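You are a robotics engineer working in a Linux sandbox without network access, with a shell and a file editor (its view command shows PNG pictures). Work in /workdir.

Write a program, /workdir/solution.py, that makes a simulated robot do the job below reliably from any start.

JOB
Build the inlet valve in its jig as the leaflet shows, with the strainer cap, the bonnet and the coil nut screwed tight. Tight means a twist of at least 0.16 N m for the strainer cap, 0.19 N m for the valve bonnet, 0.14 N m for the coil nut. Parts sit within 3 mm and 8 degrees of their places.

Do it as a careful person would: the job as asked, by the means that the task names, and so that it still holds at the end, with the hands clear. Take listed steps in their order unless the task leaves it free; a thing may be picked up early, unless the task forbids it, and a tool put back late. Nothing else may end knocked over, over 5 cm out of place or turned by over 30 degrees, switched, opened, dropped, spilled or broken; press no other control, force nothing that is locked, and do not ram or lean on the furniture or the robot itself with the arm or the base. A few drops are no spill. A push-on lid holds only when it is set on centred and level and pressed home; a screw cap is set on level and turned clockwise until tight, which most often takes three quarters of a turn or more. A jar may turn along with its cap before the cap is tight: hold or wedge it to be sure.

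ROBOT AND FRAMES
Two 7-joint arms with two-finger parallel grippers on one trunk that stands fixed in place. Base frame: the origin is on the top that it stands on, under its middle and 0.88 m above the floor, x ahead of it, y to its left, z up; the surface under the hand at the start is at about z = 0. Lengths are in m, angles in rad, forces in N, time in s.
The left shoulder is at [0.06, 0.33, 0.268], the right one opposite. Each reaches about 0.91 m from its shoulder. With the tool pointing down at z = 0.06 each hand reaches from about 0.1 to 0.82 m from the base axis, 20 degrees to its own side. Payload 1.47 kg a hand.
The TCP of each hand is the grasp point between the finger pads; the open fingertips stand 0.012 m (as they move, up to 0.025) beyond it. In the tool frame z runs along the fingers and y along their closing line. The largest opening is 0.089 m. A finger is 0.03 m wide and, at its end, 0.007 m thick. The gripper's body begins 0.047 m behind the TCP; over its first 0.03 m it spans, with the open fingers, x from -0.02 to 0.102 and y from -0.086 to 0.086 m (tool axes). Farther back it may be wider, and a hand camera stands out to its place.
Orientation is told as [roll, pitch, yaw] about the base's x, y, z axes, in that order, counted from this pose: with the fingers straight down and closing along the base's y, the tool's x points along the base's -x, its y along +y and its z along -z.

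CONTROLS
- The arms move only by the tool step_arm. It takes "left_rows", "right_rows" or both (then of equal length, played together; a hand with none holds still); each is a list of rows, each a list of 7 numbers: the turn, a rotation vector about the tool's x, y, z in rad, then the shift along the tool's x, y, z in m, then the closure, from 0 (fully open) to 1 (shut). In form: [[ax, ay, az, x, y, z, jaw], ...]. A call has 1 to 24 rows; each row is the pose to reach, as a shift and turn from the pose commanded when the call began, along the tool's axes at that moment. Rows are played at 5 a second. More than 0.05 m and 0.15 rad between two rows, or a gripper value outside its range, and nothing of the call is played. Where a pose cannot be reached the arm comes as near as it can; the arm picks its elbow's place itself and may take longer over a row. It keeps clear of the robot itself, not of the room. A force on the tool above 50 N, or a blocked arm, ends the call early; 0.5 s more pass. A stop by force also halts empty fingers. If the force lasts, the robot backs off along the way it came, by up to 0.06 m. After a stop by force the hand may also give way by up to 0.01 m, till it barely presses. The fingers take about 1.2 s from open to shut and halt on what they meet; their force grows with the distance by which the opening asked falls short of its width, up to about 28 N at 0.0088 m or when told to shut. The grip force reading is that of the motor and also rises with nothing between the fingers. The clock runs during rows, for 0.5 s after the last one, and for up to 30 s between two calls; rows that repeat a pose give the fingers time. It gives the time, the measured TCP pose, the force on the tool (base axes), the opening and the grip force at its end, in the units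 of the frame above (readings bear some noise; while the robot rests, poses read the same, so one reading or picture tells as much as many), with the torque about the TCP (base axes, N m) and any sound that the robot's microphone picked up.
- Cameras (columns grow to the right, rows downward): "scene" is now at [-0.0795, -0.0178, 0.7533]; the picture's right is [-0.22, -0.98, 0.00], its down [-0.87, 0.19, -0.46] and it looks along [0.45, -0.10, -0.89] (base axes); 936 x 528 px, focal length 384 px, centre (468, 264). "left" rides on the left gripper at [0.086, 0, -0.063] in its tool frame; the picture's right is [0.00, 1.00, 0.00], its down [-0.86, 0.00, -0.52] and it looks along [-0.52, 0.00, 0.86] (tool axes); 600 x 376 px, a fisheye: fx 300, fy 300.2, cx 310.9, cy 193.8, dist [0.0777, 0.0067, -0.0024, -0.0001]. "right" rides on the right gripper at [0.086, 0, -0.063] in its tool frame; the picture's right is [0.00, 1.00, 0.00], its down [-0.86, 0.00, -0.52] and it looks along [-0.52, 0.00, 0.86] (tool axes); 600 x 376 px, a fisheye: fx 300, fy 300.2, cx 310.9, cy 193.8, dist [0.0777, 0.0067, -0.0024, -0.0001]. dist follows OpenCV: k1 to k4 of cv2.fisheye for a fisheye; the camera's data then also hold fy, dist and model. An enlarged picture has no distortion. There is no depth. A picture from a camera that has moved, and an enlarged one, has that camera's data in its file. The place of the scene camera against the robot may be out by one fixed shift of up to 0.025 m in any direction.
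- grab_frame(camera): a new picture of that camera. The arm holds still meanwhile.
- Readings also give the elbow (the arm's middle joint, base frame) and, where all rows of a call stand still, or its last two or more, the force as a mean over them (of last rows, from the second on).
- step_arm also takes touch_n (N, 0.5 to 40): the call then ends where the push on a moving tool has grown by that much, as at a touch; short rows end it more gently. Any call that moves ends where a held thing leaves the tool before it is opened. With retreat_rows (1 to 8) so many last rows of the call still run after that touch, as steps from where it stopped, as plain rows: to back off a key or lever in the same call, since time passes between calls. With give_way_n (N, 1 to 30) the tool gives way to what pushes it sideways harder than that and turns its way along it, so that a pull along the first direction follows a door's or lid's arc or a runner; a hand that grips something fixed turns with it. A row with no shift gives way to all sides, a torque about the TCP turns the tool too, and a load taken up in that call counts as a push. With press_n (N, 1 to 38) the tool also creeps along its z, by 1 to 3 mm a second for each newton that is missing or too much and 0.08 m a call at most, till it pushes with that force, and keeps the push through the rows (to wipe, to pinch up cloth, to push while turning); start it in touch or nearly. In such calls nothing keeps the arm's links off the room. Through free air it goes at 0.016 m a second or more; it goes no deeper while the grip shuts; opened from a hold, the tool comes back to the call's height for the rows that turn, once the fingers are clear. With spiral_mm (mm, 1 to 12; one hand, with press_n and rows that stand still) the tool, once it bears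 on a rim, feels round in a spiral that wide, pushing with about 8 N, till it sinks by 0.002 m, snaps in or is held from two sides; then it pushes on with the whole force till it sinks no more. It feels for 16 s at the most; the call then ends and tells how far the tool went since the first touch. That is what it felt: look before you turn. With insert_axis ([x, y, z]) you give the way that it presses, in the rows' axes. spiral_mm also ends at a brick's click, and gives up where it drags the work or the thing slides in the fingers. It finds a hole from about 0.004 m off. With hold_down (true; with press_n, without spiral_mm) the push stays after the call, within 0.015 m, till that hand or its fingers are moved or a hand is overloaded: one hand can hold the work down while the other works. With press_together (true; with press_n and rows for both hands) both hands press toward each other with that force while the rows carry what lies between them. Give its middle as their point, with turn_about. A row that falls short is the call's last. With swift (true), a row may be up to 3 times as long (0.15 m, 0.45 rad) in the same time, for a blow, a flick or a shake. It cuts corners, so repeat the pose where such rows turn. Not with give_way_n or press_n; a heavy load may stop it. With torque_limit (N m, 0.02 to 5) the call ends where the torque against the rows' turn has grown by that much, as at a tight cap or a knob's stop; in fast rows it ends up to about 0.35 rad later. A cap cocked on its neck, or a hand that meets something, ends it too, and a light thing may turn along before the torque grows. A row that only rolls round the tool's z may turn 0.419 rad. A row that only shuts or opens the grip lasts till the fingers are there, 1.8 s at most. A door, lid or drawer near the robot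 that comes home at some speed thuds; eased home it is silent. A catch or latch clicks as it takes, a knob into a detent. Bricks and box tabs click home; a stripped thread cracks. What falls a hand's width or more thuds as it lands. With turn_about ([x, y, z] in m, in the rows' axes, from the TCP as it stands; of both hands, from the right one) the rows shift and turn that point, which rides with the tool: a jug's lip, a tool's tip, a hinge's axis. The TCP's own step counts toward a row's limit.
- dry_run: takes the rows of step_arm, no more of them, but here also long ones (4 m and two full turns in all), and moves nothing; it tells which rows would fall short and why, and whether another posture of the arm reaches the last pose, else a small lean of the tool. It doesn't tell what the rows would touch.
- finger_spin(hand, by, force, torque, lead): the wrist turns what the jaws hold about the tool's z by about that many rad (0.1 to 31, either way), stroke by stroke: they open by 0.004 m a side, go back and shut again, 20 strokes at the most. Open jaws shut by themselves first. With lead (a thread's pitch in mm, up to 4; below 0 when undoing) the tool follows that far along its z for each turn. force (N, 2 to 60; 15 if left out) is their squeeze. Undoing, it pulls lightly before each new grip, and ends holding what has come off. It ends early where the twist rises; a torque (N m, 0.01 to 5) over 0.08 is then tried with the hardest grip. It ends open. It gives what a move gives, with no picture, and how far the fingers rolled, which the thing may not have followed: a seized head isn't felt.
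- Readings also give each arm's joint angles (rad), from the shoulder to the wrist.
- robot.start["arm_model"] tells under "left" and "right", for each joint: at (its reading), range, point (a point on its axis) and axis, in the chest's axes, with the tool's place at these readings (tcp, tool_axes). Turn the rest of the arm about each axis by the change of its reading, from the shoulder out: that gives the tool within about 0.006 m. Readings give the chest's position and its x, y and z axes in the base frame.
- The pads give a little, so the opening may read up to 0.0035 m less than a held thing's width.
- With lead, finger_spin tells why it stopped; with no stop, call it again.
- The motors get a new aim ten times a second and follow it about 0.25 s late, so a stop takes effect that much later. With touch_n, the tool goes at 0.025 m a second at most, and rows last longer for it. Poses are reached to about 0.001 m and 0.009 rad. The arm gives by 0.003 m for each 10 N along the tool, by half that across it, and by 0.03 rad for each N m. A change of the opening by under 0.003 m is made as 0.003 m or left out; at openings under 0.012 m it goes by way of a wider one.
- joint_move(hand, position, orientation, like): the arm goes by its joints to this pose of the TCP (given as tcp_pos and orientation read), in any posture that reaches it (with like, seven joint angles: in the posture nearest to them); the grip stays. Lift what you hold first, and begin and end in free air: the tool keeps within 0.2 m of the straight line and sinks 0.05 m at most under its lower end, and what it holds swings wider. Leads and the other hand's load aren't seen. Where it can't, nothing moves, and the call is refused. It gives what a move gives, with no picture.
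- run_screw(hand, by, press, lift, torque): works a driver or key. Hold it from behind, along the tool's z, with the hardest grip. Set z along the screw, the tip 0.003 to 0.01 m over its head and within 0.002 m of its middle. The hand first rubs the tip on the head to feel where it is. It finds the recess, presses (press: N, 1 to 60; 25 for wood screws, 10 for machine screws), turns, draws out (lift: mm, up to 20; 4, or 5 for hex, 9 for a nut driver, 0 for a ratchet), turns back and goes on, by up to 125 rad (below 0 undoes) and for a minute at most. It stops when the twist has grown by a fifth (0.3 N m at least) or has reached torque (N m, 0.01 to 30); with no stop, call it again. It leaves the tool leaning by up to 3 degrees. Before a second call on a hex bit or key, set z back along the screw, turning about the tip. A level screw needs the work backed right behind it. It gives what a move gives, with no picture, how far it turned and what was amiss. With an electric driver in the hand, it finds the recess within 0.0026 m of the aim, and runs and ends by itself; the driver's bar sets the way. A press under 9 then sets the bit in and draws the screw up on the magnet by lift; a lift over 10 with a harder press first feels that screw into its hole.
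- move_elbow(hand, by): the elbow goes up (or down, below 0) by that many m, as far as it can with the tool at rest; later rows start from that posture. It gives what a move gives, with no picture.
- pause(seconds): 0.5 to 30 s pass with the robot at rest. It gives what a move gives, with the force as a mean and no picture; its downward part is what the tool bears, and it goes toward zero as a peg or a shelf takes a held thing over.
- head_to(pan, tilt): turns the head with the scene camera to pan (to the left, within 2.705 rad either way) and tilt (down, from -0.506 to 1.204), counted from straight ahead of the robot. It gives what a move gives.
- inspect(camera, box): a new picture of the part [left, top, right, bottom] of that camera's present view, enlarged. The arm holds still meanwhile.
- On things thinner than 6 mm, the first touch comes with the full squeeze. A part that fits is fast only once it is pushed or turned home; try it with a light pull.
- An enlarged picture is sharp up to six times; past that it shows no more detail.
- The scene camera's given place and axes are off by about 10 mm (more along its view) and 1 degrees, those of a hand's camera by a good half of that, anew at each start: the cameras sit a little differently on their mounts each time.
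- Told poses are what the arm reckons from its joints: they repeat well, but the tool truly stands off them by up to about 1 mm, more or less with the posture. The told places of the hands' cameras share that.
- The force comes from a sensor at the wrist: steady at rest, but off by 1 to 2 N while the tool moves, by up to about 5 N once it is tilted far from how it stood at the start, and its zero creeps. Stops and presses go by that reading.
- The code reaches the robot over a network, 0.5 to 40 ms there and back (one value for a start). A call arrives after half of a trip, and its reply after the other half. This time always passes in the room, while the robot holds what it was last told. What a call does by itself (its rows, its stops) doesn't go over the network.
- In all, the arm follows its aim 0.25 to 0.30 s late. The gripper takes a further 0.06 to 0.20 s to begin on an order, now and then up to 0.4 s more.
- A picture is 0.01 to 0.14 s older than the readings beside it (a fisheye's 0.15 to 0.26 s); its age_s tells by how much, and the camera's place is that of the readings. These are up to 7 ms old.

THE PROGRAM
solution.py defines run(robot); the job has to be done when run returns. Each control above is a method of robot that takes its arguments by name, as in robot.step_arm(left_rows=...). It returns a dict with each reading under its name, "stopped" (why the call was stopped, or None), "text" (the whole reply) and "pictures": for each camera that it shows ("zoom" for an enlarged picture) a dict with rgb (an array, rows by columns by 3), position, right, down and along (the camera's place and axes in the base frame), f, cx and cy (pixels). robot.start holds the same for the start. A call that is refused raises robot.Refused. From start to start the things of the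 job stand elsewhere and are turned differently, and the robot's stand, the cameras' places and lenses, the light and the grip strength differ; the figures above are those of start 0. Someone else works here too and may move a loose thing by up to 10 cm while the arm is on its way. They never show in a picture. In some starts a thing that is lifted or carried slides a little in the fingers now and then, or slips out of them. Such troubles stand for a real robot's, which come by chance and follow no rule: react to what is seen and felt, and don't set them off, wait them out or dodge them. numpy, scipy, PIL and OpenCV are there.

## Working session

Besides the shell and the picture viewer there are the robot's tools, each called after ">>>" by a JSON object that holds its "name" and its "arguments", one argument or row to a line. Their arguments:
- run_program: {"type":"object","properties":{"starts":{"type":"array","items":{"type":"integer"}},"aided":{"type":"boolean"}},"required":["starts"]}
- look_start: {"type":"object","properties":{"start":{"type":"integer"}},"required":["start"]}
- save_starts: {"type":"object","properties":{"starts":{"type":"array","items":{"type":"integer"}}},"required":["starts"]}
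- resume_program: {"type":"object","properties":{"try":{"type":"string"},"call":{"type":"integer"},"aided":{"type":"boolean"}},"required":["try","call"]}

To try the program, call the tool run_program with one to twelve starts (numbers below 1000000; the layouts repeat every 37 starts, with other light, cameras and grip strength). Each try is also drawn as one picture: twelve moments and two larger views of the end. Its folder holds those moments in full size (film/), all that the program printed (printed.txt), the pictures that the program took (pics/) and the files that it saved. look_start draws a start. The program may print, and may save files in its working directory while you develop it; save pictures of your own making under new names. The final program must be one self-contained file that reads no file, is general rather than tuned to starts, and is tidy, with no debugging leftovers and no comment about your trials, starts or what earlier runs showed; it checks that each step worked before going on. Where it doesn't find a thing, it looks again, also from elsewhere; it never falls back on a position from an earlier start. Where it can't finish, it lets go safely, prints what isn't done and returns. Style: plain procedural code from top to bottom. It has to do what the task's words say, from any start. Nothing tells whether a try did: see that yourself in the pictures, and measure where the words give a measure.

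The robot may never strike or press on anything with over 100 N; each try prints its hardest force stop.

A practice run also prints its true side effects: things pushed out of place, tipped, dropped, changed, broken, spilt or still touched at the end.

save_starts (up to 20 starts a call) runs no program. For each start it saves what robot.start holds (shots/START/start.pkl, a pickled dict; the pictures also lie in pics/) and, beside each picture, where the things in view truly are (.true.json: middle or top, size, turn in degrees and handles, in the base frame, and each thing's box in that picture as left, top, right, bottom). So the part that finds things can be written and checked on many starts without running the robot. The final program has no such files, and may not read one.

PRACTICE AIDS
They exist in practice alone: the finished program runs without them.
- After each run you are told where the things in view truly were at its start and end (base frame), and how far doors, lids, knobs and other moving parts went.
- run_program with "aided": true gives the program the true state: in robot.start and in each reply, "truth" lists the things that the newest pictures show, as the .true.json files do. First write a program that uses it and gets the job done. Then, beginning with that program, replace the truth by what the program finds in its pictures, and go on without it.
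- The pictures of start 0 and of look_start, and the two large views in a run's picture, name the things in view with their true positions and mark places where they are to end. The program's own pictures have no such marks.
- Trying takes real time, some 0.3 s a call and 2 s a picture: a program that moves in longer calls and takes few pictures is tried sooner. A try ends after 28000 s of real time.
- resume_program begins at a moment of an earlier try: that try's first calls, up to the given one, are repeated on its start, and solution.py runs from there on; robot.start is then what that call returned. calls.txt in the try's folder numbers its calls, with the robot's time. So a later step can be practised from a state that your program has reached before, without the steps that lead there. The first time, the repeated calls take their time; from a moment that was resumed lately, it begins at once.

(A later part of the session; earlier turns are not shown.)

```bash
cd /workdir; cat src/70_handling.py
```

```text
# ---------------------------------------------------------------- taking parts and setting them down

HOVER = 0.075  # height over a grasp from which a hand comes down
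STRAIGHT_UP = 15 * MM  # the part of that way which is vertical
SLACK = 9 * MM  # by how much the fingers stand wider than a part before and after they hold it
SPOTS = [(x, y, BOARD_TOP) for x in np.arange(-0.105, 0.11, 0.035) for y in np.arange(-0.12, 0.19, 0.04)
         if x > 0.02 or y > 0.11 or (x < -0.1 and y > 0.03)]  # where either hand reaches straight down


def above(poses, height):
    """Tool poses on the way up from the given ones.

    The way is straight up at first; then it leans towards the wrist, and out from under what overhangs the bench.
    """
    if height <= STRAIGHT_UP:
        return raised(poses, height)
    overhangs = [span_block(cell.board, span) for span in FURNITURE if 0.02 < span[4] < 0.1]
    room = gaps(dots(poses[..., None, None, :3, 3] + 0.05 * UP + np.eye(3, k=-1)[:, None] * MM), overhangs).min(-1)
    way = UP - poses[..., :3, 2]
    lean = way[..., :2] / way[..., 2:] + (room[..., 1:] - room[..., :1]) / MM * (1 - room[..., :1] / 0.05).clip(0, 1)
    return frame(np.insert(lean * (height - STRAIGHT_UP), 2, height, -1)) @ poses


def finger_room(poses, width, solids, own=()):
    """The least room for the fingers on their way down past a part's own solids to each pose, and as they shut."""
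    room = gaps(carry_balls(poses, finger_balls(width)), solids).min(-1)
    for height in (0, 6 * MM, 14 * MM, 25 * MM, 40 * MM):
        wide = carry_balls(above(poses[room > 0], height), finger_balls(width + SLACK))
        room[room > 0] = np.minimum(room[room > 0], gaps(wide, [*solids, *own]).min(-1))
    return room


def nearby(solids, places, reach):
    """Those of the solids that are within reach of any of the places."""
    return solids[gaps(dots(np.reshape(places, (-1, 3))), solids) < reach]


def arm_room(hand, poses, width, solids, styles=STYLES[:1]):
    """The least room for the hand and the arm on the way down to each pose, and the posture to come down from.

    The room is -1 where a pose is out of reach.
    """
    room, starts = gaps(carry_balls(poses, hand_balls(width + SLACK)), solids).min(-1), np.zeros((len(poses), 7))
    kept = np.flatnonzero(room > 0)
    if len(kept):
        hovers, reached = postures(hand, above(poses[kept], HOVER), styles[:, None])
        angles, rooms = hovers, arm_gaps(hand, hovers, solids, padded_hand(width + SLACK)).min(-1) - 5 * MM
        for height in (HOVER / 2, 0):
            angles, there = solve(hand, above(poses[kept], height), angles)
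            rooms = np.minimum(rooms, arm_gaps(hand, angles, solids, hand_balls(width + SLACK)).min(-1))
            reached &= there & (np.abs(angles[..., 6]) < 2.9)
        rooms[~reached] = -1
        best = (shortfall(rooms, 2 * MM, 15 * MM) + contortion(hovers)).argmin(0), np.arange(len(kept))
        room[kept], starts[kept] = rooms[best], hovers[best]
    return room, starts


def contortion(angles):
    """A cost for postures in which the upper arm or the forearm is twisted."""
    return 0.08 * (angles[..., 2] ** 2 + angles[..., 4] ** 2)


def shortfall(room, least, ample):
    """A cost that grows from nothing at ample room to 1 at the least, below which it is endless."""
    return np.where(room > least, ((ample - room) / (ample - least)).clip(0) ** 2, np.inf)


def bites(name):
    """Lines along which level jaws may shut on a part: the width, the tool's yaws and the line that the pads get.

    They run across its stretches; a part that lies flat may also be taken by its ends, if only to be moved.
    """
    part, pose = PARTS[name], cell.poses[name]
    yaws = COMPASS if np.sin(tilt(pose)) < 0.05 else np.arctan2(pose[1, 2], pose[0, 2]) + np.array([0, np.pi])
    for radius, low, high in part.grips[part.grips[:, 0] > 5 * MM]:
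        yield 2 * radius, yaws, np.outer(np.arange(low + MM / 2, high, MM), UP)
    if abs(tilt(pose) - 90 * DEG) < 5 * DEG:
        for skew in np.arange(30, 180, 30) * DEG:
            width = 2 * (part.radius * abs(np.cos(skew)) + part.half * np.sin(skew))
            yield width, yaws + skew, np.zeros((8 if np.sin(skew) > 0.9 else 4, 3))


def holds(name, width, yaws, line):
    """Tool poses at which the pads cover some of a line through a part, and how much of it."""
    part, pose, tip, span = PARTS[name], cell.poses[name], fingertip(width), np.ptp(line[:, 2]) / 2
    pitches, step = np.arange(-45, 71, 15 if len(yaws) > 2 else 5) * DEG, 2 * MM + 0.04 * part.size
    tools = pointing_down(carry(pose, line).mean(0), *np.meshgrid(yaws, pitches)).reshape(-1, 1, 4, 4)
    steps = np.meshgrid(np.arange(-0.016 - span, 0.016 + span, step), 0, np.arange(-span, 0.02 + span, step) - tip)
    tools = (tools @ frame(np.stack(steps, -1).reshape(-1, 3))).reshape(-1, 4, 4)
    lowest = carry(tools, finger_balls(width)[[0, 8], :3])[..., 2].min(-1)
    sunk = pose[2, 3] - depth_below(part, pose) + 1.9 * MM - lowest
    tools = raised(tools, sunk.clip(0))[sunk < step]
    x, _, z = np.moveaxis(carry(inverse(tools) @ pose, line), -1, 0)
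    overlap = ((np.abs(x) < 13.5 * MM) & (z < tip - 1 * MM) & (z > tip - 0.03)).sum(-1) * MM
    return tools[overlap > 3.5 * MM], overlap[overlap > 3.5 * MM]


def endwise(held):
    """Whether poses in the hand are those of a part that is held by its ends."""
    return np.abs(held[..., 1, 2]) > 0.3


def grasps(name):
    """Ways to take a part as it lies, with room for the fingers: tool poses, widths and costs."""
    pose, found = cell.poses[name], []
    near = nearby(obstacles(cell.hand, [name]), pose[:3, 3], 0.09)
    for width, yaws, line in bites(name):
        tools, overlap = holds(name, width, yaws, line)
        costs = shortfall(finger_room(tools, width, near, part_solids(name, pose)), 0.4 * MM, 3.5 * MM)
        costs = costs + shortfall(overlap, 3 * MM, 14 * MM) + 10 * length((inverse(tools) @ pose)[:, :3, 3])
        found.append((tools, np.full(len(costs), width), costs + 0.3 * np.arccos(-tools[:, 2, 2].clip(-1))))
    tools, widths, costs = (np.concatenate(column) for column in zip(*found))
    return tools[costs < np.inf], widths[costs < np.inf], costs[costs < np.inf]


def settings(name, held, widths, leans):
    """For each way of holding a part, the best tool pose that sets it down at one of the tilts, and its cost.

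    The poses are those over the origin of a level floor. Where the hand has too little room, a part is let go a
    little over the floor or, if it has a broad foot, a little askew.
    """
    part = PARTS[name]
    upright = np.where(endwise(held), 90 * DEG, np.arctan2(held[:, 0, 2], -held[:, 2, 2]))
    askew = 0.55 * np.arctan2(part.grips[part.grips[:, 1].argmin(), 0], part.half)
    options = [(lean * side, 0) for lean in leans for side in (-1, 1)]
    options += [(share * askew, 2 * share ** 2) for share in np.linspace(-1, 1, 7) if 0 in leans and askew > 13 * DEG]
    pitches = (upright + np.array(options)[:, :1] + np.pi) % (2 * np.pi) - np.pi
    tools = pointing_down((0, 0, 0), 0, pitches)
    tools = frame(depth_below(part, tools @ held)[..., None] * UP - (tools @ held)[..., :3, 3]) @ tools
    fingers, body = np.zeros((2, *pitches.shape))
    for width in np.unique(widths):
        for room, balls in ((fingers, finger_balls(width)[[0, 8]]), (body, hand_balls(width + SLACK))):
            room[:, widths == width] = (tools[:, widths == width, 2] @ np.c_[balls[:, :3], np.ones(len(balls))].T
                                        - balls[:, 3]).min(-1)
    fall = (1 * MM - np.minimum(fingers, body)).clip(0)
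    costs = 0.3 * np.abs(pitches) + np.array(options)[:, 1:] + (fall / (2.5 * MM)) ** 2
    costs += shortfall(fingers + fall, 0.9 * MM, 4 * MM) + shortfall(body + fall, 0.9 * MM, 15 * MM)
    costs[(fall > 8 * MM) | (endwise(held) & (np.abs(pitches) > 0.1))] = np.inf
    return raised(tools, fall)[costs.argmin(0), np.arange(len(held))], costs.min(0)


def places_for(hand, name, setting, held, width):
    """Tool poses that set a part down on free spots of the board, and their costs."""
    solids = obstacles(hand, [name])
    tools = (frame(carry(cell.board, np.array(SPOTS)))[:, None] @ spin(COMPASS) @ setting).reshape(-1, 4, 4)
    near = nearby(solids[2:], tools[::len(COMPASS), :3, 3], 0.1)
    costs = shortfall(gaps(carry_balls(tools @ held, part_balls(PARTS[name])[::3]), near).min(-1), 12 * MM, 35 * MM)
    tools, costs = tools[costs < np.inf], costs[costs < np.inf]
    costs = costs + shortfall(finger_room(tools, width, near), 4 * MM, 12 * MM)
    costs = costs + shortfall(arm_room(hand, tools, width, solids[2:])[0], 5 * MM, 30 * MM)
    return tools[costs < np.inf], costs[costs < np.inf]


def mistrust(hand, tools):
    """A cost for grasps that are like one that has failed."""
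    return sum(2.0 * (length((tools - failed.grasp)[:, :3].swapaxes(1, 2)) @ [1, 0, 1, 10] < 0.45)
               for failed in cell.failed if failed.hand == hand)


def moves(name, leans):
    """Ways to take a part and set it down on the board at one of the tilts; the best first."""
    pose, picks, found = cell.poses[name], [], []
    tools, widths, costs = grasps(name)
    if not len(tools):
        return []
    held = inverse(tools) @ pose
    setting, setting_costs = settings(name, held, widths, leans)
    costs = costs + setting_costs
    ranks = costs.argsort()[:np.isfinite(costs).sum()]
    kinds = np.c_[tools[ranks, :3, 2], tools[ranks, :3, 0], widths[ranks]].round(2) + 0.0
    ranks = ranks[np.unique(kinds, axis=0, return_index=True)[1]]
    for hand in HANDS:
        for width in np.unique(widths[ranks]):
            alike = ranks[widths[ranks] == width]
            room, starts = arm_room(hand, tools[alike], width, obstacles(hand, [name]), STYLES)
            totals = costs[alike] + shortfall(room, 2 * MM, 15 * MM) + contortion(starts) + mistrust(hand, tools[alike])
            picks += [(totals[row] + 0.1 * (hand != cell.hand), hand, alike[row], starts[row])
                      for row in np.flatnonzero(totals < np.inf)]
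    for total, hand, best, start in sorted(picks, key=lambda row: row[0])[:16]:
        if not found or total + 0.3 < min(move.cost for move in found):
            places, place_costs = places_for(hand, name, setting[best], held[best], widths[best])
            rests = places @ held[best]
            rests[:, 2, 3] = BOARD_TOP + depth_below(PARTS[name], rests)
            found += [SimpleNamespace(name=name, hand=hand, grasp=tools[best], width=widths[best], posture=start,
                                      leans=leans, rest=rest,
                                      cost=total + cost + length(rest[:3, 3] - pose[:3, 3]))
                      for rest, cost in zip(rests, place_costs)]
    return sorted(found, key=lambda move: move.cost)


def sight(name, shot, reach=8 * MM):
    """Corrects where a part stands by one picture; tells whether the picture bears it out."""
    part, poses = PARTS[name], cell.poses[name][None]
    shot.screens = [(PARTS[other], cell.poses[other]) for other in cell.fitted if other != name]
    poses = np.r_[poses, slide(part, poses, [study(shot, part.pixel)], int(reach / part.pixel))[0]]
    for pixel in (part.size / 30, part.size / 60):
        views = [study(shot, pixel)]
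        poses = np.concatenate([slide(part, pose[None], views, 4)[0] for pose in poses])
    poses = refine(part, poses, views, leeway([3 * MM, 3 * MM, FIXED], [FIXED, FIXED, 2 * DEG]))
    scores = scored(part, poses, views)
    if scores.max() > 0.6:
        cell.poses[name] = poses[scores.argmax()]
    return scores.max() > 0.6


def glance(hand, name):
    """Looks at a part from where the hand is; tells whether it is about where it was."""
    order("pause", seconds=0.5)
    return sight(name, photograph(hand, cell.poses[name][:3, 3], 1.5 * PARTS[name].size + 0.015))


def fit_held(shot, held):
    """The poses between the fingers that suit a picture best, if the part has stayed and if it has moved; and scores.

    The pads let a part slide and swing only along them; one picture tells little about the distance from the camera.
    """
    part, place, axes = PARTS[held.name], held.pose[:3, 3], held.pose[:3, :3]
    stayed = frame(place + np.outer(np.arange(-3, 4) * MM, unit(place - cell.mount[held.hand][:3, 3])), axes)
    swings, slides = (grid.reshape(-1, 1) for grid in np.meshgrid(np.arange(-32, 33, 4) * DEG, np.arange(-14, 15) * MM))
    moved = frame(place + slides * UP, turn(swings * [0, 1, 0]) @ axes)
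    middling, fine = [study(shot, part.size / 30)], [study(shot, part.size / 60)]
    moved = moved[np.argsort(-scored(part, moved, middling))[:8]]
    for views in (middling, fine):
        stayed = refine(part, stayed, views, leeway([0.1 * MM, FIXED, 0.1 * MM], [FIXED, 0.2 * DEG, FIXED]), (1.5,))
        moved = refine(part, moved, views, leeway([1 * MM, FIXED, 2 * MM], [FIXED, 5 * DEG, FIXED]))
    scores = [scored(part, poses, fine) for poses in (stayed, moved)]
    return stayed[scores[0].argmax()], moved[scores[1].argmax()], scores[0].max(), scores[1].max()


def squashing(hand, share):
    """The tool pose for a picture in tool axes, in which a soft part looks squashed to a share of its width."""
    mount, scale = cell.mount[hand], np.array([1, share, 1])
    return frame(mount[:3, 3] / scale, scale[:, None] * mount[:3, :3]) @ inverse(mount)


def has_slid():
    """Looks at the part in the hand; tells whether it has moved there, and then takes note of how it sits."""
    held = cell.held
    if not holding():
        raise Trouble(f"the {held.name} has slipped out of the fingers")
    if endwise(held.pose):
        return False
    shot = photograph(held.hand, (tool(held.hand) @ held.pose)[:3, 3], PARTS[held.name].size + 0.015)
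    shot.tool = squashing(held.hand, min((opening(held.hand) + 0.5 * MM) / held.width, 1))
    stayed, moved, stayed_score, moved_score = fit_held(shot, held)
    if moved_score < stayed_score + 0.12:
        return False
    place, pads = held.pose[:3, 3], frame((fingertip(held.width) - 5 * MM) * UP)
    swung = pads @ frame(axes=moved[:3, :3] @ held.pose[:3, :3].T) @ inverse(pads) @ held.pose
    across = np.cross(place - cell.mount[held.hand][:3, 3], [0, 1, 0])
    held.pose = raised(swung, (place + (moved - stayed - swung)[:3, 3]) @ across / across[2])
    return True


def holding():
    return cell.held is not None and opening(cell.held.hand) > 0.35 * cell.held.width


def rise(hand):
    """Takes a hand up from where it holds or held a part; gives the reason if it was stopped."""
    heights = (4 * MM, 9 * MM, STRAIGHT_UP, 0.025, 0.04, 0.055, HOVER, HOVER)
    return play(hand, np.array([above(cell.aim[hand], height) for height in heights]))


def grip(move):
    """Comes down on a part and shuts the fingers on it."""
    name, hand, width, held = move.name, move.hand, move.width, inverse(move.grasp) @ cell.poses[move.name]
    take_turn(hand)
    set_fingers(hand, width + SLACK)
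    cell.failed.append(move)
    if not travel(hand, above(move.grasp, HOVER), move.posture):
        raise Trouble(f"the {hand} arm finds no clear way to the {name}")
    if not glance(hand, name):
        raise Trouble(f"the {name} isn't where it was")
    grasp = cell.poses[name] @ inverse(held)
    stopped = glide(hand, above(grasp, STRAIGHT_UP), 5 * MM, touch_n=5) or glide(hand, grasp, 3 * MM, touch_n=5)
    if length(tool(hand)[:3, 3] - grasp[:3, 3]) > 2.5 * MM:
        raise Trouble(f"the fingers don't get down to the {name}")
    if stopped:
        glide(hand, raised(tool(hand), 1 * MM))
    held = inverse(tool(hand)) @ cell.poses[name]
    held[1, 3] = 0
    set_fingers(hand, 0)
    if endwise(held):
        width = max(opening(hand), 10 * MM)  # it may have turned as the jaws shut
    if not 0.45 * width < opening(hand) < width + 2 * MM:
        raise Trouble(f"the fingers didn't shut on the {name}")
    cell.held = SimpleNamespace(hand=hand, name=name, pose=held, width=width)
    del cell.poses[name]


def pick(move):
    """Takes a part and lifts it."""
    grip(move)
    if rise(move.hand) or not holding():
        raise Trouble(f"the {move.name} didn't come up with the hand")
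    cell.failed.pop()


def lower(hand, goal, beyond=4 * MM):
    """Lowers what a hand holds to a pose and on until it touches; gives how far above the pose it stopped."""
    if not glide(hand, raised(goal, 6 * MM), 2 * MM, touch_n=4):
        glide(hand, raised(goal, -beyond), 1 * MM, touch_n=3)
    return tool(hand)[2, 3] - goal[2, 3]


def release():
    """Opens the fingers and lifts the hand clear."""
    held, cell.held = cell.held, None
    cell.poses[held.name] = tool(held.hand) @ held.pose
    set_fingers(held.hand, held.width + SLACK)
    rise(held.hand)


def set_down(leans, near):
    """Sets the part in the hand down on the board at one of the tilts, as nearly in a given pose as there is room."""
    held, taken = cell.held, []
    for _ in range(6):
        setting, cost = settings(held.name, held.pose[None], np.array([held.width]), leans)
        if cost[0] == np.inf:
            setting = settings(held.name, held.pose[None], np.array([held.width]), np.arange(0, 181, 10) * DEG)[0]
        places, costs = places_for(held.hand, held.name, setting[0], held.pose, held.width)
        rests = places @ held.pose
        costs = costs + length((rests - near)[:, :3].swapaxes(1, 2)) @ [0.3, 0, 5, 10]
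        costs = costs + sum(100 * (length(rests[:, :3, 3] - spot) < 0.06) for spot in taken)
        best = go_to_best(held.hand, above(places, HOVER), costs) if len(places) else None
        if best is None:
            break
        order("pause", seconds=0.5)
        if has_slid():
            continue
        early = glide(held.hand, above(places[best], STRAIGHT_UP), 5 * MM, touch_n=5) or lower(held.hand, places[best]) > 8 * MM
        if taken or not early:  # an early touch at two spots means that the part hangs lower than it seems
            release()
            return
        taken.append(rests[best, :3, 3])
        rise(held.hand)
    raise Trouble(f"there is no room to set the {held.name} down")
```

```bash
cd /workdir; cat src/80_assembly.py
```

```text
# ---------------------------------------------------------------- building the valve

# In the leaflet's order: what each part goes onto, the height of its foot over the foot of that and the
# height of the fingertips over its own foot (mm), and the twist (N m) that it has to be screwed to.
STEPS = {
    "mesh strainer": ("small port", 10, 27.5, 0),
    "strainer cap": ("small port", 28, 8, 0.16),
    "valve diaphragm": ("large port", 24, 13.5, 0),
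    "valve plunger": ("valve diaphragm", 4, 20, 0),
    "plunger spring": ("valve plunger", 34, 4, 0),
    "valve bonnet": ("large port", 28.5, 9, 0.19),
    "solenoid coil": ("valve bonnet", 22, 16, 0),
    "coil nut": ("valve bonnet", 58.5, 4, 0.14),
}
LEAD = 1.5  # of the threads, in mm
THREAD = 10 * MM  # a part that is to be screwed on comes to rest up to about so far above its seat
TURNED = 4.5 * DEG  # from here on the coil is turned back to how it belongs
EITHER_WAY_UP = ("mesh strainer", "plunger spring")


def seat(name):
    """The pose in which a part belongs; the coil's terminals point away from the robot."""
    base, height = STEPS[name][:2]
    middle = cell.poses[base][:3, 3] + (height * MM - PARTS[base].half + PARTS[name].half) * UP
    return frame(middle, cell.poses["large port"][:3, :3])


def top_grasps(name):
    """Ways to take an upright part from straight above that also suit its seat; the best first."""
    part, pose = PARTS[name], cell.poses[name]
    tips = STEPS[name][2] * MM - part.half
    width = 2 * max(radius for radius, _, high in part.grips if high > tips)
    tools = pointing_down(pose[:3, 3] + (tips + fingertip(width)) * UP, np.arange(32) * 11.25 * DEG)
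    found = []
    for hand in HANDS:
        solids = obstacles(hand, [name])
        room, starts = arm_room(hand, tools, width, solids)
        costs = shortfall(finger_room(tools, width, solids, part_solids(name, pose)), 1.3 * MM, 3.5 * MM)
        costs = costs + shortfall(room, 3 * MM, 30 * MM) + mistrust(hand, tools)
        if part.marks:
            room = arm_room(hand, seat(name) @ inverse(pose) @ tools, width, solids)[0]
            costs = costs + shortfall(room, 3 * MM, 15 * MM)
        costs = costs + 0.2 * (hand != cell.hand) + 0.03 * length(starts - joints(hand))
        found += [SimpleNamespace(name=name, hand=hand, grasp=grasp, width=width, posture=start, cost=cost)
                  for grasp, start, cost in zip(tools, starts, costs) if cost < np.inf]
    return sorted(found, key=lambda move: move.cost)


def upright_tilts(name):
    return [0, np.pi] if name in EITHER_WAY_UP else [0]


def next_move(name):
    """The best move that stands a part up, or else one that puts it where that is easier; None if there is none."""
    pose, rests, tried = cell.poses[name], PARTS[name].rests, []
    options = [(move.cost, move) for move in moves(name, upright_tilts(name))[:1]]
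    if not options or options[0][0] > 2.2:
        for move in moves(name, rests[:1]):
            unlike = all(length((move.rest - rest)[:3].T) @ [0, 0, 1, 4] > 0.65 for rest in tried)
            if unlike and len(tried) < 10 and all(move.cost + 1 < cost for cost, _ in options):
                tried.append(move.rest)
                cell.poses[name] = move.rest
                options += [(move.cost + 0.3 + onward.cost, move) for onward in moves(name, upright_tilts(name))[:1]]
        cell.poses[name] = pose
    options = options or [(move.cost, move) for move in moves(name, rests)]
    return min(options, key=lambda option: option[0])[1] if options else None


def clearing_move(name):
    """A move that takes away a loose part which keeps the hands from the named one."""
    known, place = dict(cell.poses), cell.poses[name][:3, 3]
    loose = [other for other in known if other != name and other not in cell.fitted]
    for other in sorted(loose, key=lambda other: length(known[other][:3, 3] - place))[:3]:
        del cell.poses[other]
        if moves(name, np.r_[0, PARTS[name].rests]):
            cell.poses.update(known)
            away = moves(other, np.r_[0, PARTS[other].rests])
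            if away:
                return min(away, key=lambda move: move.cost - 5 * min(length(move.rest[:3, 3] - place), 0.3))
    cell.poses.update(known)
    raise Trouble(f"there is no room to take the {name}")


def make_ready(name):
    """Stands a part upright on the board where a hand can take it from above, if need be by way of its side."""
    for moves_left in range(6, -1, -1):
        if name in EITHER_WAY_UP and tilt(cell.poses[name]) > 90 * DEG:
            cell.poses[name] = cell.poses[name] @ frame(axes=turn([np.pi, 0, 0]))
        standing = tilt(cell.poses[name]) < 4 * DEG and cell.poses[name][2, 3] - PARTS[name].half < BOARD_TOP + 5 * MM
        if standing and top_grasps(name):
            return
        if moves_left:
            move = next_move(name) or clearing_move(name)
            pick(move)
            set_down(move.leans, move.rest)
            find(move.name)
    raise Trouble(f"the {name} doesn't stay upright")


def insert(name):
    """Brings the part in the hand beside its seat, looks at the seat and lowers the part into it, or onto its thread."""
    held, part, (base, _, _, twist) = cell.held, PARTS[name], STEPS[name]
    hand, top = held.hand, max(cell.poses[other][2, 3] + PARTS[other].half for other in cell.fitted)
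    lift = max(max(top + 0.02, 0.075) - seat(name)[2, 3] + part.half, 0.04)
    turns = spin(np.zeros(1) if part.marks else COMPASS)
    if go_to_best(hand, raised(seat(name) @ turns @ inverse(held.pose), lift) @ frame([-0.04, 0, 0]), 0) is None:
        raise Trouble(f"the {hand} arm finds no clear way to the valve")
    if not glance(hand, base):
        raise Trouble(f"the {base} isn't in sight")
    aim = frame(seat(name)[:3, 3], cell.aim[hand][:3, :3])
    if glide(hand, raised(aim @ frame(-held.pose[:3, 3]), lift)):
        raise Trouble(f"the {name} met something on its way")
    has_slid()
    if tilt(aim @ held.pose) > 3 * DEG:
        raise Trouble(f"the {name} has swung in the fingers")
    offsets = [0 * UP, *polar(1.6 * MM, np.array([0, 180, 60, 240, 120, 300]) * DEG, 0)]
    while offsets and holding():
        offset = offsets.pop(0)
        goal = aim @ frame(offset - held.pose[:3, 3])
        glide(hand, raised(goal, lift))
        height = lower(hand, goal)
        if height < 3.5 * MM + THREAD * (twist > 0) and holding():
            if not (twist and offset.any()):
                return
            offsets = [0 * UP]  # it has passed what was in its way, and goes onto the middle of its thread
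        lift = height + 4 * MM
    raise Trouble(f"the {name} doesn't go down into its seat")


def screw_on(name):
    """Turns the part in the hand clockwise till it takes twice the twist asked for; it is let go."""
    held, rolled = cell.held, 0
    hand, start = held.hand, tool(held.hand)[2, 3]
    cell.held, cell.poses[name] = None, tool(hand) @ held.pose
    while rolled < 60:
        reply = order("finger_spin", hand=hand, by=15, force=25, torque=2 * STEPS[name][3], lead=LEAD)
        cell.aim[hand], cell.closure[hand] = tool(hand), 1 - opening(hand) / 0.089
        rolled += reply["fingers rolled"]
        if reply["stopped"]:
            break
        place = np.r_[seat(name)[:2, 3], max(start - rolled * LEAD * MM / (2 * np.pi), start - 5 * MM)]
        glide(hand, pointing_down(place, np.arctan2(-cell.aim[hand][1, 0], -cell.aim[hand][0, 0])))
    rise(hand)
    if "rose to the torque" not in (reply["stopped"] or ""):
        raise Trouble(f"the {name} doesn't come tight")


def fit_seated(name, shots):
    """The pose near its seat in which pictures show a part, and its score."""
    part = PARTS[name]
    for shot in shots:
        shot.screens = [(PARTS[other], cell.poses[other]) for other in cell.fitted]
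    poses = np.array([raised(seat(name), height * MM) for height in range(0, 13, 2)])
    for pixel in (part.size / 30, part.size / 60):
        views = [study(shot, pixel) for shot in shots]
        poses = np.concatenate([slide(part, pose[None], views, 4)[0] for pose in poses])
    poses = refine(part, poses, views, leeway(1 * MM, [1 * DEG, 1 * DEG, 3 * DEG]))
    pose = poses[scored(part, poses, views).argmax()]
    pose = turned_to_marks(part, pose, views) if part.marks else pose
    poses = refine(part, pose[None], views, leeway(1 * MM, [1 * DEG, 1 * DEG, 3 * DEG]))
    return poses[0], scored(part, poses, views)[0]


def look_at_seat(name):
    """Looks at a part's seat from several sides; tells whether the part is there, and takes note of how it sits."""
    cell.poses[name] = seat(name)
    shots = list(look_round(seat(name)[:3, 3], 1.5 * PARTS[name].size + 0.015, 3))
    if not shots:
        raise Trouble(f"no hand gets a view of the seat of the {name}")
    cell.poses[name], score = fit_seated(name, shots)
    return score > 0.6


def sits(name, proud=0.0):
    """Whether a part was last seen upright in its seat, or up to so far above it."""
    error = inverse(seat(name)) @ cell.poses[name]
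    return tilt(error) < 6 * DEG and length(error[:3, 3] - error[2, 3].clip(0, proud) * UP) < 2.5 * MM


def turned_by(name):
    """The angle by which an upright part was last seen turned from how it belongs; none for a plain one."""
    return turn_vector((inverse(seat(name)) @ cell.poses[name])[:3, :3])[2] if PARTS[name].marks else 0.0


def accept(name):
    """Looks at a part in its seat and counts it as fitted if it sits right; tells whether it does."""
    if look_at_seat(name) and sits(name) and abs(turned_by(name)) < TURNED:
        cell.poses[name] = frame(np.r_[cell.poses[name][:2, 3], seat(name)[2, 3]], seat(name)[:3, :3])
        cell.fitted.append(name)
    return name in cell.fitted


def locate(name):
    """Finds a part: in its seat if it was last over that, or else wherever it is."""
    over_seat = name in cell.poses and length((cell.poses[name] - seat(name))[:2, 3]) < 0.02
    if not (over_seat and look_at_seat(name)):
        find(name)


def best_top_grasp(name):
    for move in top_grasps(name):
        return move
    raise Trouble(f"there is no room to take the {name} from above")


def put_in(name, again):
    """Takes a part to its seat from where it is, screws it tight if it has a thread, and checks how it sits.

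    After a trouble it first looks at the loose part that went in last, and leaves off if that has been upset.
    """
    threaded, last = STEPS[name][3] > 0, cell.fitted[-1]
    if not sits(name, THREAD * threaded):
        make_ready(name)
        if again and last in STEPS and not STEPS[last][3] and not accept(cell.fitted.pop()):
            return
        pick(best_top_grasp(name))
        insert(name)
    elif threaded or abs(turned_by(name)) >= TURNED:
        angle = turned_by(name)
        grip(best_top_grasp(name))
        glide(cell.hand, cell.aim[cell.hand] @ spin(angle))
    if threaded:
        screw_on(name)
    elif cell.held:
        release()
    if not accept(name):
        raise Trouble(f"the {name} doesn't sit right")


def check_coil():
    """Looks whether the nut has taken the coil along; if so, both are to be done again where they sit."""
    coil = "solenoid coil"
    cell.fitted.remove(coil)
    if works(look_at_seat, coil) and sits(coil) and abs(turned_by(coil)) >= TURNED:
        cell.fitted.remove("coil nut")
    else:
        cell.fitted.append(coil)


def recover():
    """Gets the hand up after a trouble, and free of what it holds."""
    hand, held, loaded = cell.hand, cell.held, holding()
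    if held and not loaded:
        below = (tool(hand) @ held.pose)[:3, 3] * [1, 1, 0] + (BOARD_TOP + PARTS[held.name].half) * UP
        cell.held, cell.poses[held.name] = None, frame(below)
    if not loaded:
        set_fingers(hand, opening(hand) + SLACK)
    if tool(hand)[2, 3] < 0.1 or gaps(dots(tool(hand)[None, :3, 3]), valve_solids()).min() < 0.05:
        rise(hand)
    if loaded:
        has_slid()
        set_down(upright_tilts(held.name), tool(hand) @ held.pose)


def let_go():
    """Lowers what the hand holds until it touches something, and leaves it there."""
    glide(cell.hand, raised(tool(cell.hand), -tool(cell.hand)[2, 3]), 4 * MM, touch_n=3)
    release()


def works(step, *arguments):
    """Runs a step; tells whether it worked, and prints why if it didn't."""
    try:
        step(*arguments)
    except (Trouble, cell.robot.Refused) as trouble:
        print(f"Trouble: {trouble}.")
        return False
    return True


def unfitted():
    return [name for name in STEPS if name not in cell.fitted]


def build_valve():
    """Does the steps of the leaflet; after a trouble the hand is got free, and it goes on from where the parts are."""
    attempts = dict.fromkeys(STEPS, 0)
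    while unfitted() and max(attempts.values()) < 10:
        name = unfitted()[0]
        again, attempts[name] = attempts[name] > 0, attempts[name] + 1
        may_have_moved = again or name not in cell.poses or tilt(cell.poses[name]) > 4 * DEG
        if may_have_moved and not any(works(locate, name) for _ in range(2)):
            return
        if not works(put_in, name, again) and not any(works(recover) for _ in range(3)) and cell.held:
            let_go()
        if not unfitted():
            check_coil()


def find_parts():
    """Looks over the bench and measures how each loose part lies."""
    tiles, board = survey(0), raised(cell.board, BOARD_TOP)[None]
    for pixel in (2 * MM, 1 * MM):
        board = refine(BOARD, board, [study(tile, pixel) for tile in tiles], leeway([0.02, 0.02, FIXED], [FIXED, FIXED, 0.1]))
    cell.board = raised(board[0], -board[0, 2, 3])
    for name in PLAINEST_FIRST:
        works(find, name, tiles)


def begin(robot):
    cell.robot, cell.reading, cell.hand, cell.held = robot, robot.start, "left", None
    cell.board, cell.leaflet, cell.poses, cell.fitted, cell.failed = None, None, {}, list(PORTS), []
    cell.aim = {hand: tool(hand) for hand in HANDS}
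    cell.parked = {hand: joints(hand) for hand in HANDS}
    cell.closure = dict.fromkeys(HANDS, 0.0)
    cell.mount = dict.fromkeys(HANDS, CAMERA)
    cell.wood = dict.fromkeys(HANDS, np.array([0.16, -0.32, 4.9]))


def run(robot):
    begin(robot)
    if works(find_bench) and works(find_parts):
        build_valve()
    works(park, cell.hand)
    print(f"Not done: {', '.join(unfitted())}." if unfitted() else "The valve is built.")
```

```bash
cd /workdir; cat src/40_arm.py; cat dev.py t22.py sub.py
```

```text
# ---------------------------------------------------------------- arms

TOOL_DOWN = np.diag([-1.0, 1.0, -1.0])
WIDEST = 0.0888
COMPASS = np.arange(16) * 22.5 * DEG
# Joint angles to start from: the elbow up, the elbow to either side, and the wrist turned over.
STYLES = np.array([(0, -0.2, 0, 2.2, 0, 1.0, 0),
                   (0.6, 0.4, -0.6, 2.3, 0.3, 0.8, 0), (-0.6, 0.4, 0.6, 2.3, -0.3, 0.8, 0),
                   (1.2, 0.6, -1.2, 2.4, 0.7, 0.8, 0), (-1.2, 0.6, 1.2, 2.4, -0.7, 0.8, 0),
                   (0.7, -0.3, -0.7, 2.6, 2.8, -0.8, 0), (-0.7, -0.3, 0.7, 2.6, -2.8, -0.8, 0)])
EASY = np.array([(-3, -1.0, -1.2, 0.6, -1.5, 0.2, -2.9), (3, 1.3, 1.2, 2.95, 1.5, 2.4, 2.9)])  # unstrained joint angles
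PARKING = {"left": (0.33, 0.36, 0.40), "right": (0.40, -0.27, 0.57)}


def other_hand(hand):
    return HANDS[1 - HANDS.index(hand)]


def order(control, **arguments):
    """Calls a control of the robot and keeps its readings."""
    reply = getattr(cell.robot, control)(**arguments)
    if "left_tcp_pos" in reply:
        cell.reading = reply
    return reply


def tool(hand):
    """The measured pose of a hand."""
    axes = Rotation.from_euler("xyz", cell.reading[hand + "_orientation"]).as_matrix()
    return frame(cell.reading[hand + "_tcp_pos"], axes @ TOOL_DOWN)


def joints(hand):
    return np.array(cell.reading[hand + "_joint angles"])


def opening(hand):
    return cell.reading[hand + "_grip_width"]


def pointing_down(place, yaw, pitch=0.0):
    """Tool poses with the fingers down; pitch leans them towards the camera's side."""
    lean = turn(np.multiply.outer(pitch, [0, 1, 0]))
    return frame(place, spin(yaw)[..., :3, :3] @ TOOL_DOWN @ lean)


def chain(hand, angles):
    """The tool pose and the joints' points and axes for sets of joint angles."""
    model = cell.robot.start["arm_model"][hand]
    pose = frame(np.broadcast_to(cell.robot.start["chest position"], angles.shape[:-1] + (3,)))
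    axes, points = unit(np.array(model["axis"])), np.array(model["point"])
    turns = turn((angles - model["at"])[..., None] * axes)
    steps = frame(points - (turns @ points[..., None])[..., 0], turns)
    poses = []
    for joint in range(7):
        poses.append(pose)
        pose = pose @ steps[..., joint, :, :]
    poses = np.stack(poses, -3)
    return (pose @ frame(model["tcp"], np.array(model["tool_axes"]).T),
            (poses[..., :3, :3] @ points[..., None])[..., 0] + poses[..., :3, 3],
            (poses[..., :3, :3] @ axes[..., None])[..., 0])


def solve(hand, poses, angles):
    """Joint angles near the given ones that reach the poses, and which of them do."""
    low, high = np.array(cell.robot.start["arm_model"][hand]["range"]).T
    for _ in range(25):
        pose, points, axes = chain(hand, angles)
        twist = turn_vector(poses[..., :3, :3] @ np.swapaxes(pose[..., :3, :3], -1, -2))
        error = np.concatenate([poses[..., :3, 3] - pose[..., :3, 3], 0.3 * twist], -1)
        slopes = np.concatenate([np.cross(axes, pose[..., None, :3, 3] - points), 0.3 * axes], -1)
        normal = slopes @ np.swapaxes(slopes, -1, -2) + 2e-5 * np.eye(7)
        step = np.linalg.solve(normal, slopes @ error[..., None])[..., 0]
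        largest = np.abs(step).max(-1, keepdims=True)
        angles = np.clip(angles + step / np.maximum(1, largest / 0.4), low + 0.08, high - 0.08)
        if largest.max() < 1e-3:
            break
    return angles, (length(error) < 1 * MM) & (angles[..., 3] > 0.6)


def postures(hand, poses, style=STYLES[0]):
    """Joint angles of a style for tool poses, and which of them reach."""
    model = cell.robot.start["arm_model"][hand]
    wrist = poses[..., :3, 3] - 0.25 * poses[..., :3, 2] - model["point"][0]
    angles = np.zeros(wrist.shape[:-1] + (7,)) + style
    angles[..., 0] += np.sign(model["axis"][0][2]) * np.arctan2(wrist[..., 1], wrist[..., 0])
    pose, _, axes = chain(hand, angles)
    level = along(UP, -poses[..., :3, 2])[..., :3, :3] @ pose[..., :3, 0:1]
    sine = (np.cross(level[..., 0], poses[..., :3, 0]) * poses[..., :3, 2]).sum(-1)
    roll = np.arctan2(sine, (level[..., 0] * poses[..., :3, 0]).sum(-1))
    angles[..., 6] = roll * np.sign((axes[..., 6, :] * pose[..., :3, 2]).sum(-1))
    return solve(hand, poses, angles)


def arm_gaps(hand, angles, solids, balls):
    """Distances to each solid from a hand that is covered by the given balls, and from its forearm."""
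    pose, points, axes = chain(hand, angles)
    return np.concatenate([gaps(carry_balls(pose, balls), solids), gaps(link_balls(points, axes), solids)], -1)


def moving_balls(hand):
    """Balls that cover a hand as it is now, and what it holds, for moves through free air."""
    balls = padded_hand(opening(hand))
    if cell.held and cell.held.hand == hand:
        balls = np.r_[balls, carry_balls(cell.held.pose, part_balls(PARTS[cell.held.name])) + [0, 0, 0, 4 * MM]]
    return balls


def route(hand, goal, solids):
    """Postures to pass on a clear way to a goal posture; None if no way is found."""
    start, balls = joints(hand), moving_balls(hand)
    low, high = np.array(cell.robot.start["arm_model"][hand]["range"]).T
    least = np.minimum(arm_gaps(hand, np.array([start, goal]), solids, balls).min(0), 0.03)
    least = np.minimum(least - 1 * MM, 0.7 * least)

    def clear(one, two):
        count = int((np.abs(two - one) * [1, 1, 1, 1, 0.7, 0.7, 0.3]).sum() / 0.04) + 2
        way = np.linspace(one, two, count)
        return all((arm_gaps(hand, part, solids, balls) > least).all()
                   for part in (way[count // 2::count], way[::5], way))

    if clear(start, goal):
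        return []
    chance = np.random.default_rng(0)
    ahead, behind = [[start]], [[goal]]
    for attempt in range(400):
        spread = (0.15 + attempt / 250) * np.array([0.6, 1, 0.5, 1, 0.5, 0.8, 1.5])
        via = start + chance.uniform() * (goal - start) + chance.normal(0, spread)
        via = via.clip(np.min([EASY[0], start, goal], 0) - attempt / 400, np.max([EASY[1], start, goal], 0) + attempt / 400)
        via = via.clip(low + 0.1, high - 0.1)
        pose = chain(hand, via)[0]
        if pose[2, 2] > -0.2 or (arm_gaps(hand, via, solids, balls) < 20 * MM).any():
            continue
        found = []
        for ways in (ahead, behind):
            nearest = sorted(ways[1:], key=lambda way: length(way[-1] - via))
            way = next((way for way in ways[:1] + nearest[:2] if clear(way[-1], via)), None)
            if way:
                ways.append(way + [via])
            found.append(way)
        if all(found):
            return found[0][1:] + [via] + found[1][:0:-1]
    return None


def swing(hand, pose, angles, halvings=5):
    """Turns an arm's joints straight to a posture, by halves if that is far or refused; tells whether it got there."""
    change = np.abs(angles - joints(hand))
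    if change[:6].max() < 0.9:
        try:
            reply = order("joint_move", hand=hand, position=pose[:3, 3].tolist(), like=angles.tolist(),
                          orientation=Rotation.from_matrix(pose[:3, :3] @ TOOL_DOWN).as_euler("xyz").tolist())
            cell.aim[hand] = tool(hand) if reply["stopped"] else pose
            if reply["stopped"]:
                raise Trouble(reply["stopped"])
            return np.abs(angles - joints(hand)).max() < 0.5
        except cell.robot.Refused:
            if change.max() < 0.4:
                return False
    middle = (joints(hand) + angles) / 2
    return (halvings > 0 and swing(hand, chain(hand, middle)[0], middle, halvings - 1)
            and swing(hand, pose, angles, halvings - 1))


def ease_away(hand):
    """Takes an arm that stands close to something straight away from it."""
    angles, solids, balls = joints(hand), airspace(hand), moving_balls(hand)
    for _ in range(20):
        room = arm_gaps(hand, angles + 0.01 * np.eye(8, 7, -1), solids, balls)
        if room[0].min() > 0.035:
            break
        crowding = np.exp(-room / 0.008).sum(-1)
        angles = angles + 0.015 * unit(crowding[0] - crowding[1:])
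    if length(angles - joints(hand)) > 0.02:
        swing(hand, chain(hand, angles)[0], angles)


def travel(hand, pose, angles):
    """Moves an arm round the obstacles to a pose in a posture; tells whether it got there."""
    for again in (False, True):
        if again:
            ease_away(hand)
        vias = route(hand, angles, airspace(hand))
        if vias is not None and all(swing(hand, chain(hand, via)[0], via) for via in vias) and swing(hand, pose, angles):
            return True
    return False


def go_to_best(hand, poses, costs):
    """Takes a hand to the cheapest of the poses that it has room at; gives its number, or None."""
    angles, reached = postures(hand, poses)
    room = arm_gaps(hand, angles, airspace(hand), moving_balls(hand)).min(-1)
    costs = costs + 0.03 * length(angles - joints(hand)) + 2 * length(angles - angles.clip(*EASY))
    costs = costs + 10 * (0.025 - room).clip(0)
    for best in [index for index in costs.argsort() if reached[index] and room[index] > 6 * MM][:4]:
        if travel(hand, poses[best], angles[best]):
            return best
    return None


def park(hand):
    """Takes a hand up and out of the other one's way."""
    poses = pointing_down(PARKING[hand], COMPASS, 0.3)
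    if length(tool(hand)[:3, 3] - PARKING[hand]) > 0.01 and go_to_best(hand, poses, 0) is None:
        raise Trouble(f"the {hand} arm can't get out of the way")
    cell.parked[hand] = joints(hand)


def take_turn(hand):
    """Makes this the hand that works; the other one waits aside."""
    park(other_hand(hand))
    cell.hand = hand


def play(hand, poses, **options):
    """Plays poses as rows of one call; gives the reason if it was stopped."""
    steps = inverse(cell.aim[hand]) @ poses
    rows = np.c_[turn_vector(steps[:, :3, :3]), steps[:, :3, 3], np.full(len(steps), cell.closure[hand])]
    reply = order("step_arm", **{hand + "_rows": rows.tolist()}, **options)
    cell.aim[hand] = poses[-1]
    if reply["stopped"] or "press_n" in options or length(tool(hand)[:3, 3] - poses[-1, :3, 3]) > 3 * MM:
        cell.aim[hand] = tool(hand)
    return reply["stopped"]


def glide(hand, goal, pace=0.025, **options):
    """Moves a hand straight to a pose by so many metres a row; gives the reason if it was stopped."""
    step = inverse(cell.aim[hand]) @ goal
    count = int(max(length(step[:3, 3]) / pace, length(turn_vector(step[:3, :3])) / 0.13)) + 1
    way = between(cell.aim[hand], goal, np.r_[np.arange(1, count + 1) / count, 1])
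    for first in range(0, len(way), 24):
        stopped = play(hand, way[first:first + 24], **options)
        if stopped:
            return stopped
    return None


def set_fingers(hand, width):
    """Drives the fingers to an opening and waits for them."""
    cell.closure[hand] = float(np.clip(1 - width / 0.089, 0, 1))
    play(hand, np.array([cell.aim[hand]] * 3))

import glob,pickle,sys,json,time
from types import SimpleNamespace as NS
for f in sorted(glob.glob('/workdir/src/*.py')): exec(compile(open(f).read(),f,'exec'),globals())
from mont import mont
np.set_printoptions(suppress=True,linewidth=170,precision=4)
def loadshots(run):
    out=[]
    for s in pickle.load(open(f'/workdir/runs/{run}/shots.pkl','rb')):
        if isinstance(s,dict):
            s=NS(hand=s['hand'],tool=s['tcp'],rgb=s['rgb'],focal=s['f'],centre=np.array([s['cx'],s['cy']]),range=length((s['tcp']@CAMERA)[:3,3]-s['target']),tag=s['tag'],target=s['target'])
        if s.rgb.ndim<3: s.rgb=cv2.imdecode(s.rgb,1)
        s.screens=[]; out.append(s)
    return out
def overlay(shot,items,col=(255,0,255),im=None):
    v=NS(pose=shot.tool@cell.mount[shot.hand],focal=shot.focal,centre=shot.centre,screens=[])
    im=shot.rgb[...,::-1].copy() if im is None else im
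    for part,pose in items:
        P,W,seen=outline(part,pose,v)
        for u in project(v,P)[seen]: cv2.circle(im,tuple(np.round(u*8).astype(int)),9,col,-1,cv2.LINE_AA,3)
    return im
cell.mount={h:CAMERA for h in HANDS}; cell.wood={h:np.zeros(3) for h in HANDS}
import tl
class Fake:
    Refused=RuntimeError
    def __init__(s,n):
        s.start=tl.start(n); s.r={k:v for k,v in s.start.items() if k!='pictures'}; s.log=[]
    def setq(s,h,q):
        T=chain(h,np.array(q))[0]; s.r=dict(s.r); s.r[h+'_joint angles']=list(q); s.r[h+'_tcp_pos']=T[:3,3]
        s.r[h+'_orientation']=Rotation.from_matrix(T[:3,:3]@TOOL_DOWN).as_euler('xyz'); s.r['stopped']=None; return s.r
    def joint_move(s,hand,position,like,orientation): s.log.append((hand,np.round(like,2))); return s.setq(hand,like)
    def pause(s,seconds): return s.r
def setup(n):
    cell.robot=Fake(n); cell.reading=cell.robot.r; cell.held=None; cell.poses={}
    cell.aim={h:tool(h) for h in HANDS}; cell.closure={h:0. for h in HANDS}; cell.fitted=[]; cell.failed=[]; cell.hand='right'
    cell.parked={h:postures(h,pointing_down(PARKING[h],0.,0.3))[0] for h in HANDS}
    T=tl.truth(n); cell.board=frame([0.3,-0.17 if n%37 in(16,20,28,32) else -0.12,0]); cell.leaflet=frame([0.5,cell.board[1,3],0])
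    if 'valve leaflet' in T:
        L=T['valve leaflet']; cell.leaflet=frame([*L['centre'][:2],0])@spin((L['yaw']+90)*DEG)@frame([-L['size'][1]/2,0,0])
    return T
def put(h,p,yaw,pitch=0):
    q,ok=postures(h,pointing_down(p,yaw,pitch)); assert ok; cell.reading=cell.robot.setq(h,q); cell.aim[h]=tool(h)
NAMES=list(PARTS)[:8]
def useRun(run):
    b,l,m,w,p=pickle.load(open(f'/workdir/runs/{run}/cal.pkl','rb'))
    n=int(run.split('start')[1]); setup(n%37)
    cell.board,cell.leaflet,cell.mount,cell.wood,cell.poses=b,l,m,w,dict(p)
    return loadshots(run),tl.truth(n%37)
def useRun2(run):
    S,T=useRun(run); T=pickle.load(open(f'/workdir/runs/{run}/truth.pkl','rb'))
    tiles=[s for s in S if s.tag=='tile']; b=raised(cell.board,BOARD_TOP)
    for px in (2*MM,1*MM): b=refine(BOARD,b[None],[study(s,px) for s in tiles],leeway([0.02,0.02,FIXED],[FIXED,FIXED,0.1]))[0]
    cell.board=raised(b,-b[2,3]); return S,T
def crop(s,part,pose,n=220,c=None):
    v=study(s,1e-5); c=pose[:3,3] if c is None else c; u=project(v,c); h=int(1.25*size(part)/v.pixel)+4
    im=cv2.resize(cv2.getRectSubPix(s.rgb[...,::-1].copy(),(2*h,2*h),tuple(map(float,u))),(n,n),interpolation=cv2.INTER_AREA if 2*h>n else cv2.INTER_CUBIC)
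    Q,W,seen=outline(part,pose,v)
    for q in ((project(v,Q)[seen]-u)/h+1)*n/2-0.5: cv2.circle(im,tuple(np.round(q*8).astype(int)),6,(255,0,255),-1,cv2.LINE_AA,3)
    return im
R14=[f'014_start{r}' for r in (77,81,82,84,88,90,91,97,98,99,105,109)]
def size(p): return p.size
def useCk(run,key):
    CK=pickle.load(open(f'/workdir/runs/{run}/ck.pkl','rb'))
    k=[k for k in CK if k.startswith(key)][0]
    st,start=pickle.loads(CK[k]); setup(int(run.split('start')[1])%37)
    vars(cell).update(st); cell.robot.start={**cell.robot.start,**{a:b for a,b in start.items() if a!='pictures'}}; cell.robot.r=dict(cell.reading)
    return k
from t18 import *
def show(name):
    t=time.time()
    try:
        m=next_move(name) or clearing_move(name); r=f"{m.name[-6:] if m.name!=name else str()} {m.hand} w{m.width*1e3:.0f} pitch {pitch_of(m.grasp):.0f} cost {m.cost:.2f} -> tilt {tilt(m.rest)/DEG:.0f} at {m.rest[:2,3].round(2)} q {m.posture.round(1)}"
    except Trouble as e: r='NONE'
    return r+' %.0fs'%(time.time()-t)
if __name__=='__main__':
  for n,name,x,y,lean,az in [(6,'valve bonnet',.198,-.306,113,-82),(7,'valve bonnet',.4055,-.33,113,-175),(7,'mesh strainer',.41,.148,90,58),(23,'mesh strainer',.415,.142,90,90),(23,'plunger spring',.2186,-.369,90,-78),(35,'plunger spring',.312,-.388,90,92),(31,'plunger spring',.25,-.373,90,90)]:
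    T=scene(n); cell.poses[name]=rest(name,x,y,lean,az); print('L',n,name,show(name))
def sub(f,a,b):
    import glob
    f=glob.glob(f'/workdir/src/{f}*.py')[0] if f[0].isdigit() else f
    s=open(f).read(); assert s.count(a)==1,(f,a,s.count(a)); open(f,'w').write(s.replace(a,b))
def redef(f,name,new):
    import glob,re
    f=glob.glob(f'/workdir/src/{f}*.py')[0]; s=open(f).read(); a=s.index(f'def {name}(')
    m=re.search(r'\n\n\n(?=\S)',s[a:]); b=a+m.start()+1 if m else len(s)
    open(f,'w').write(s[:a]+new.strip('\n')+'\n'+s[b:])
```

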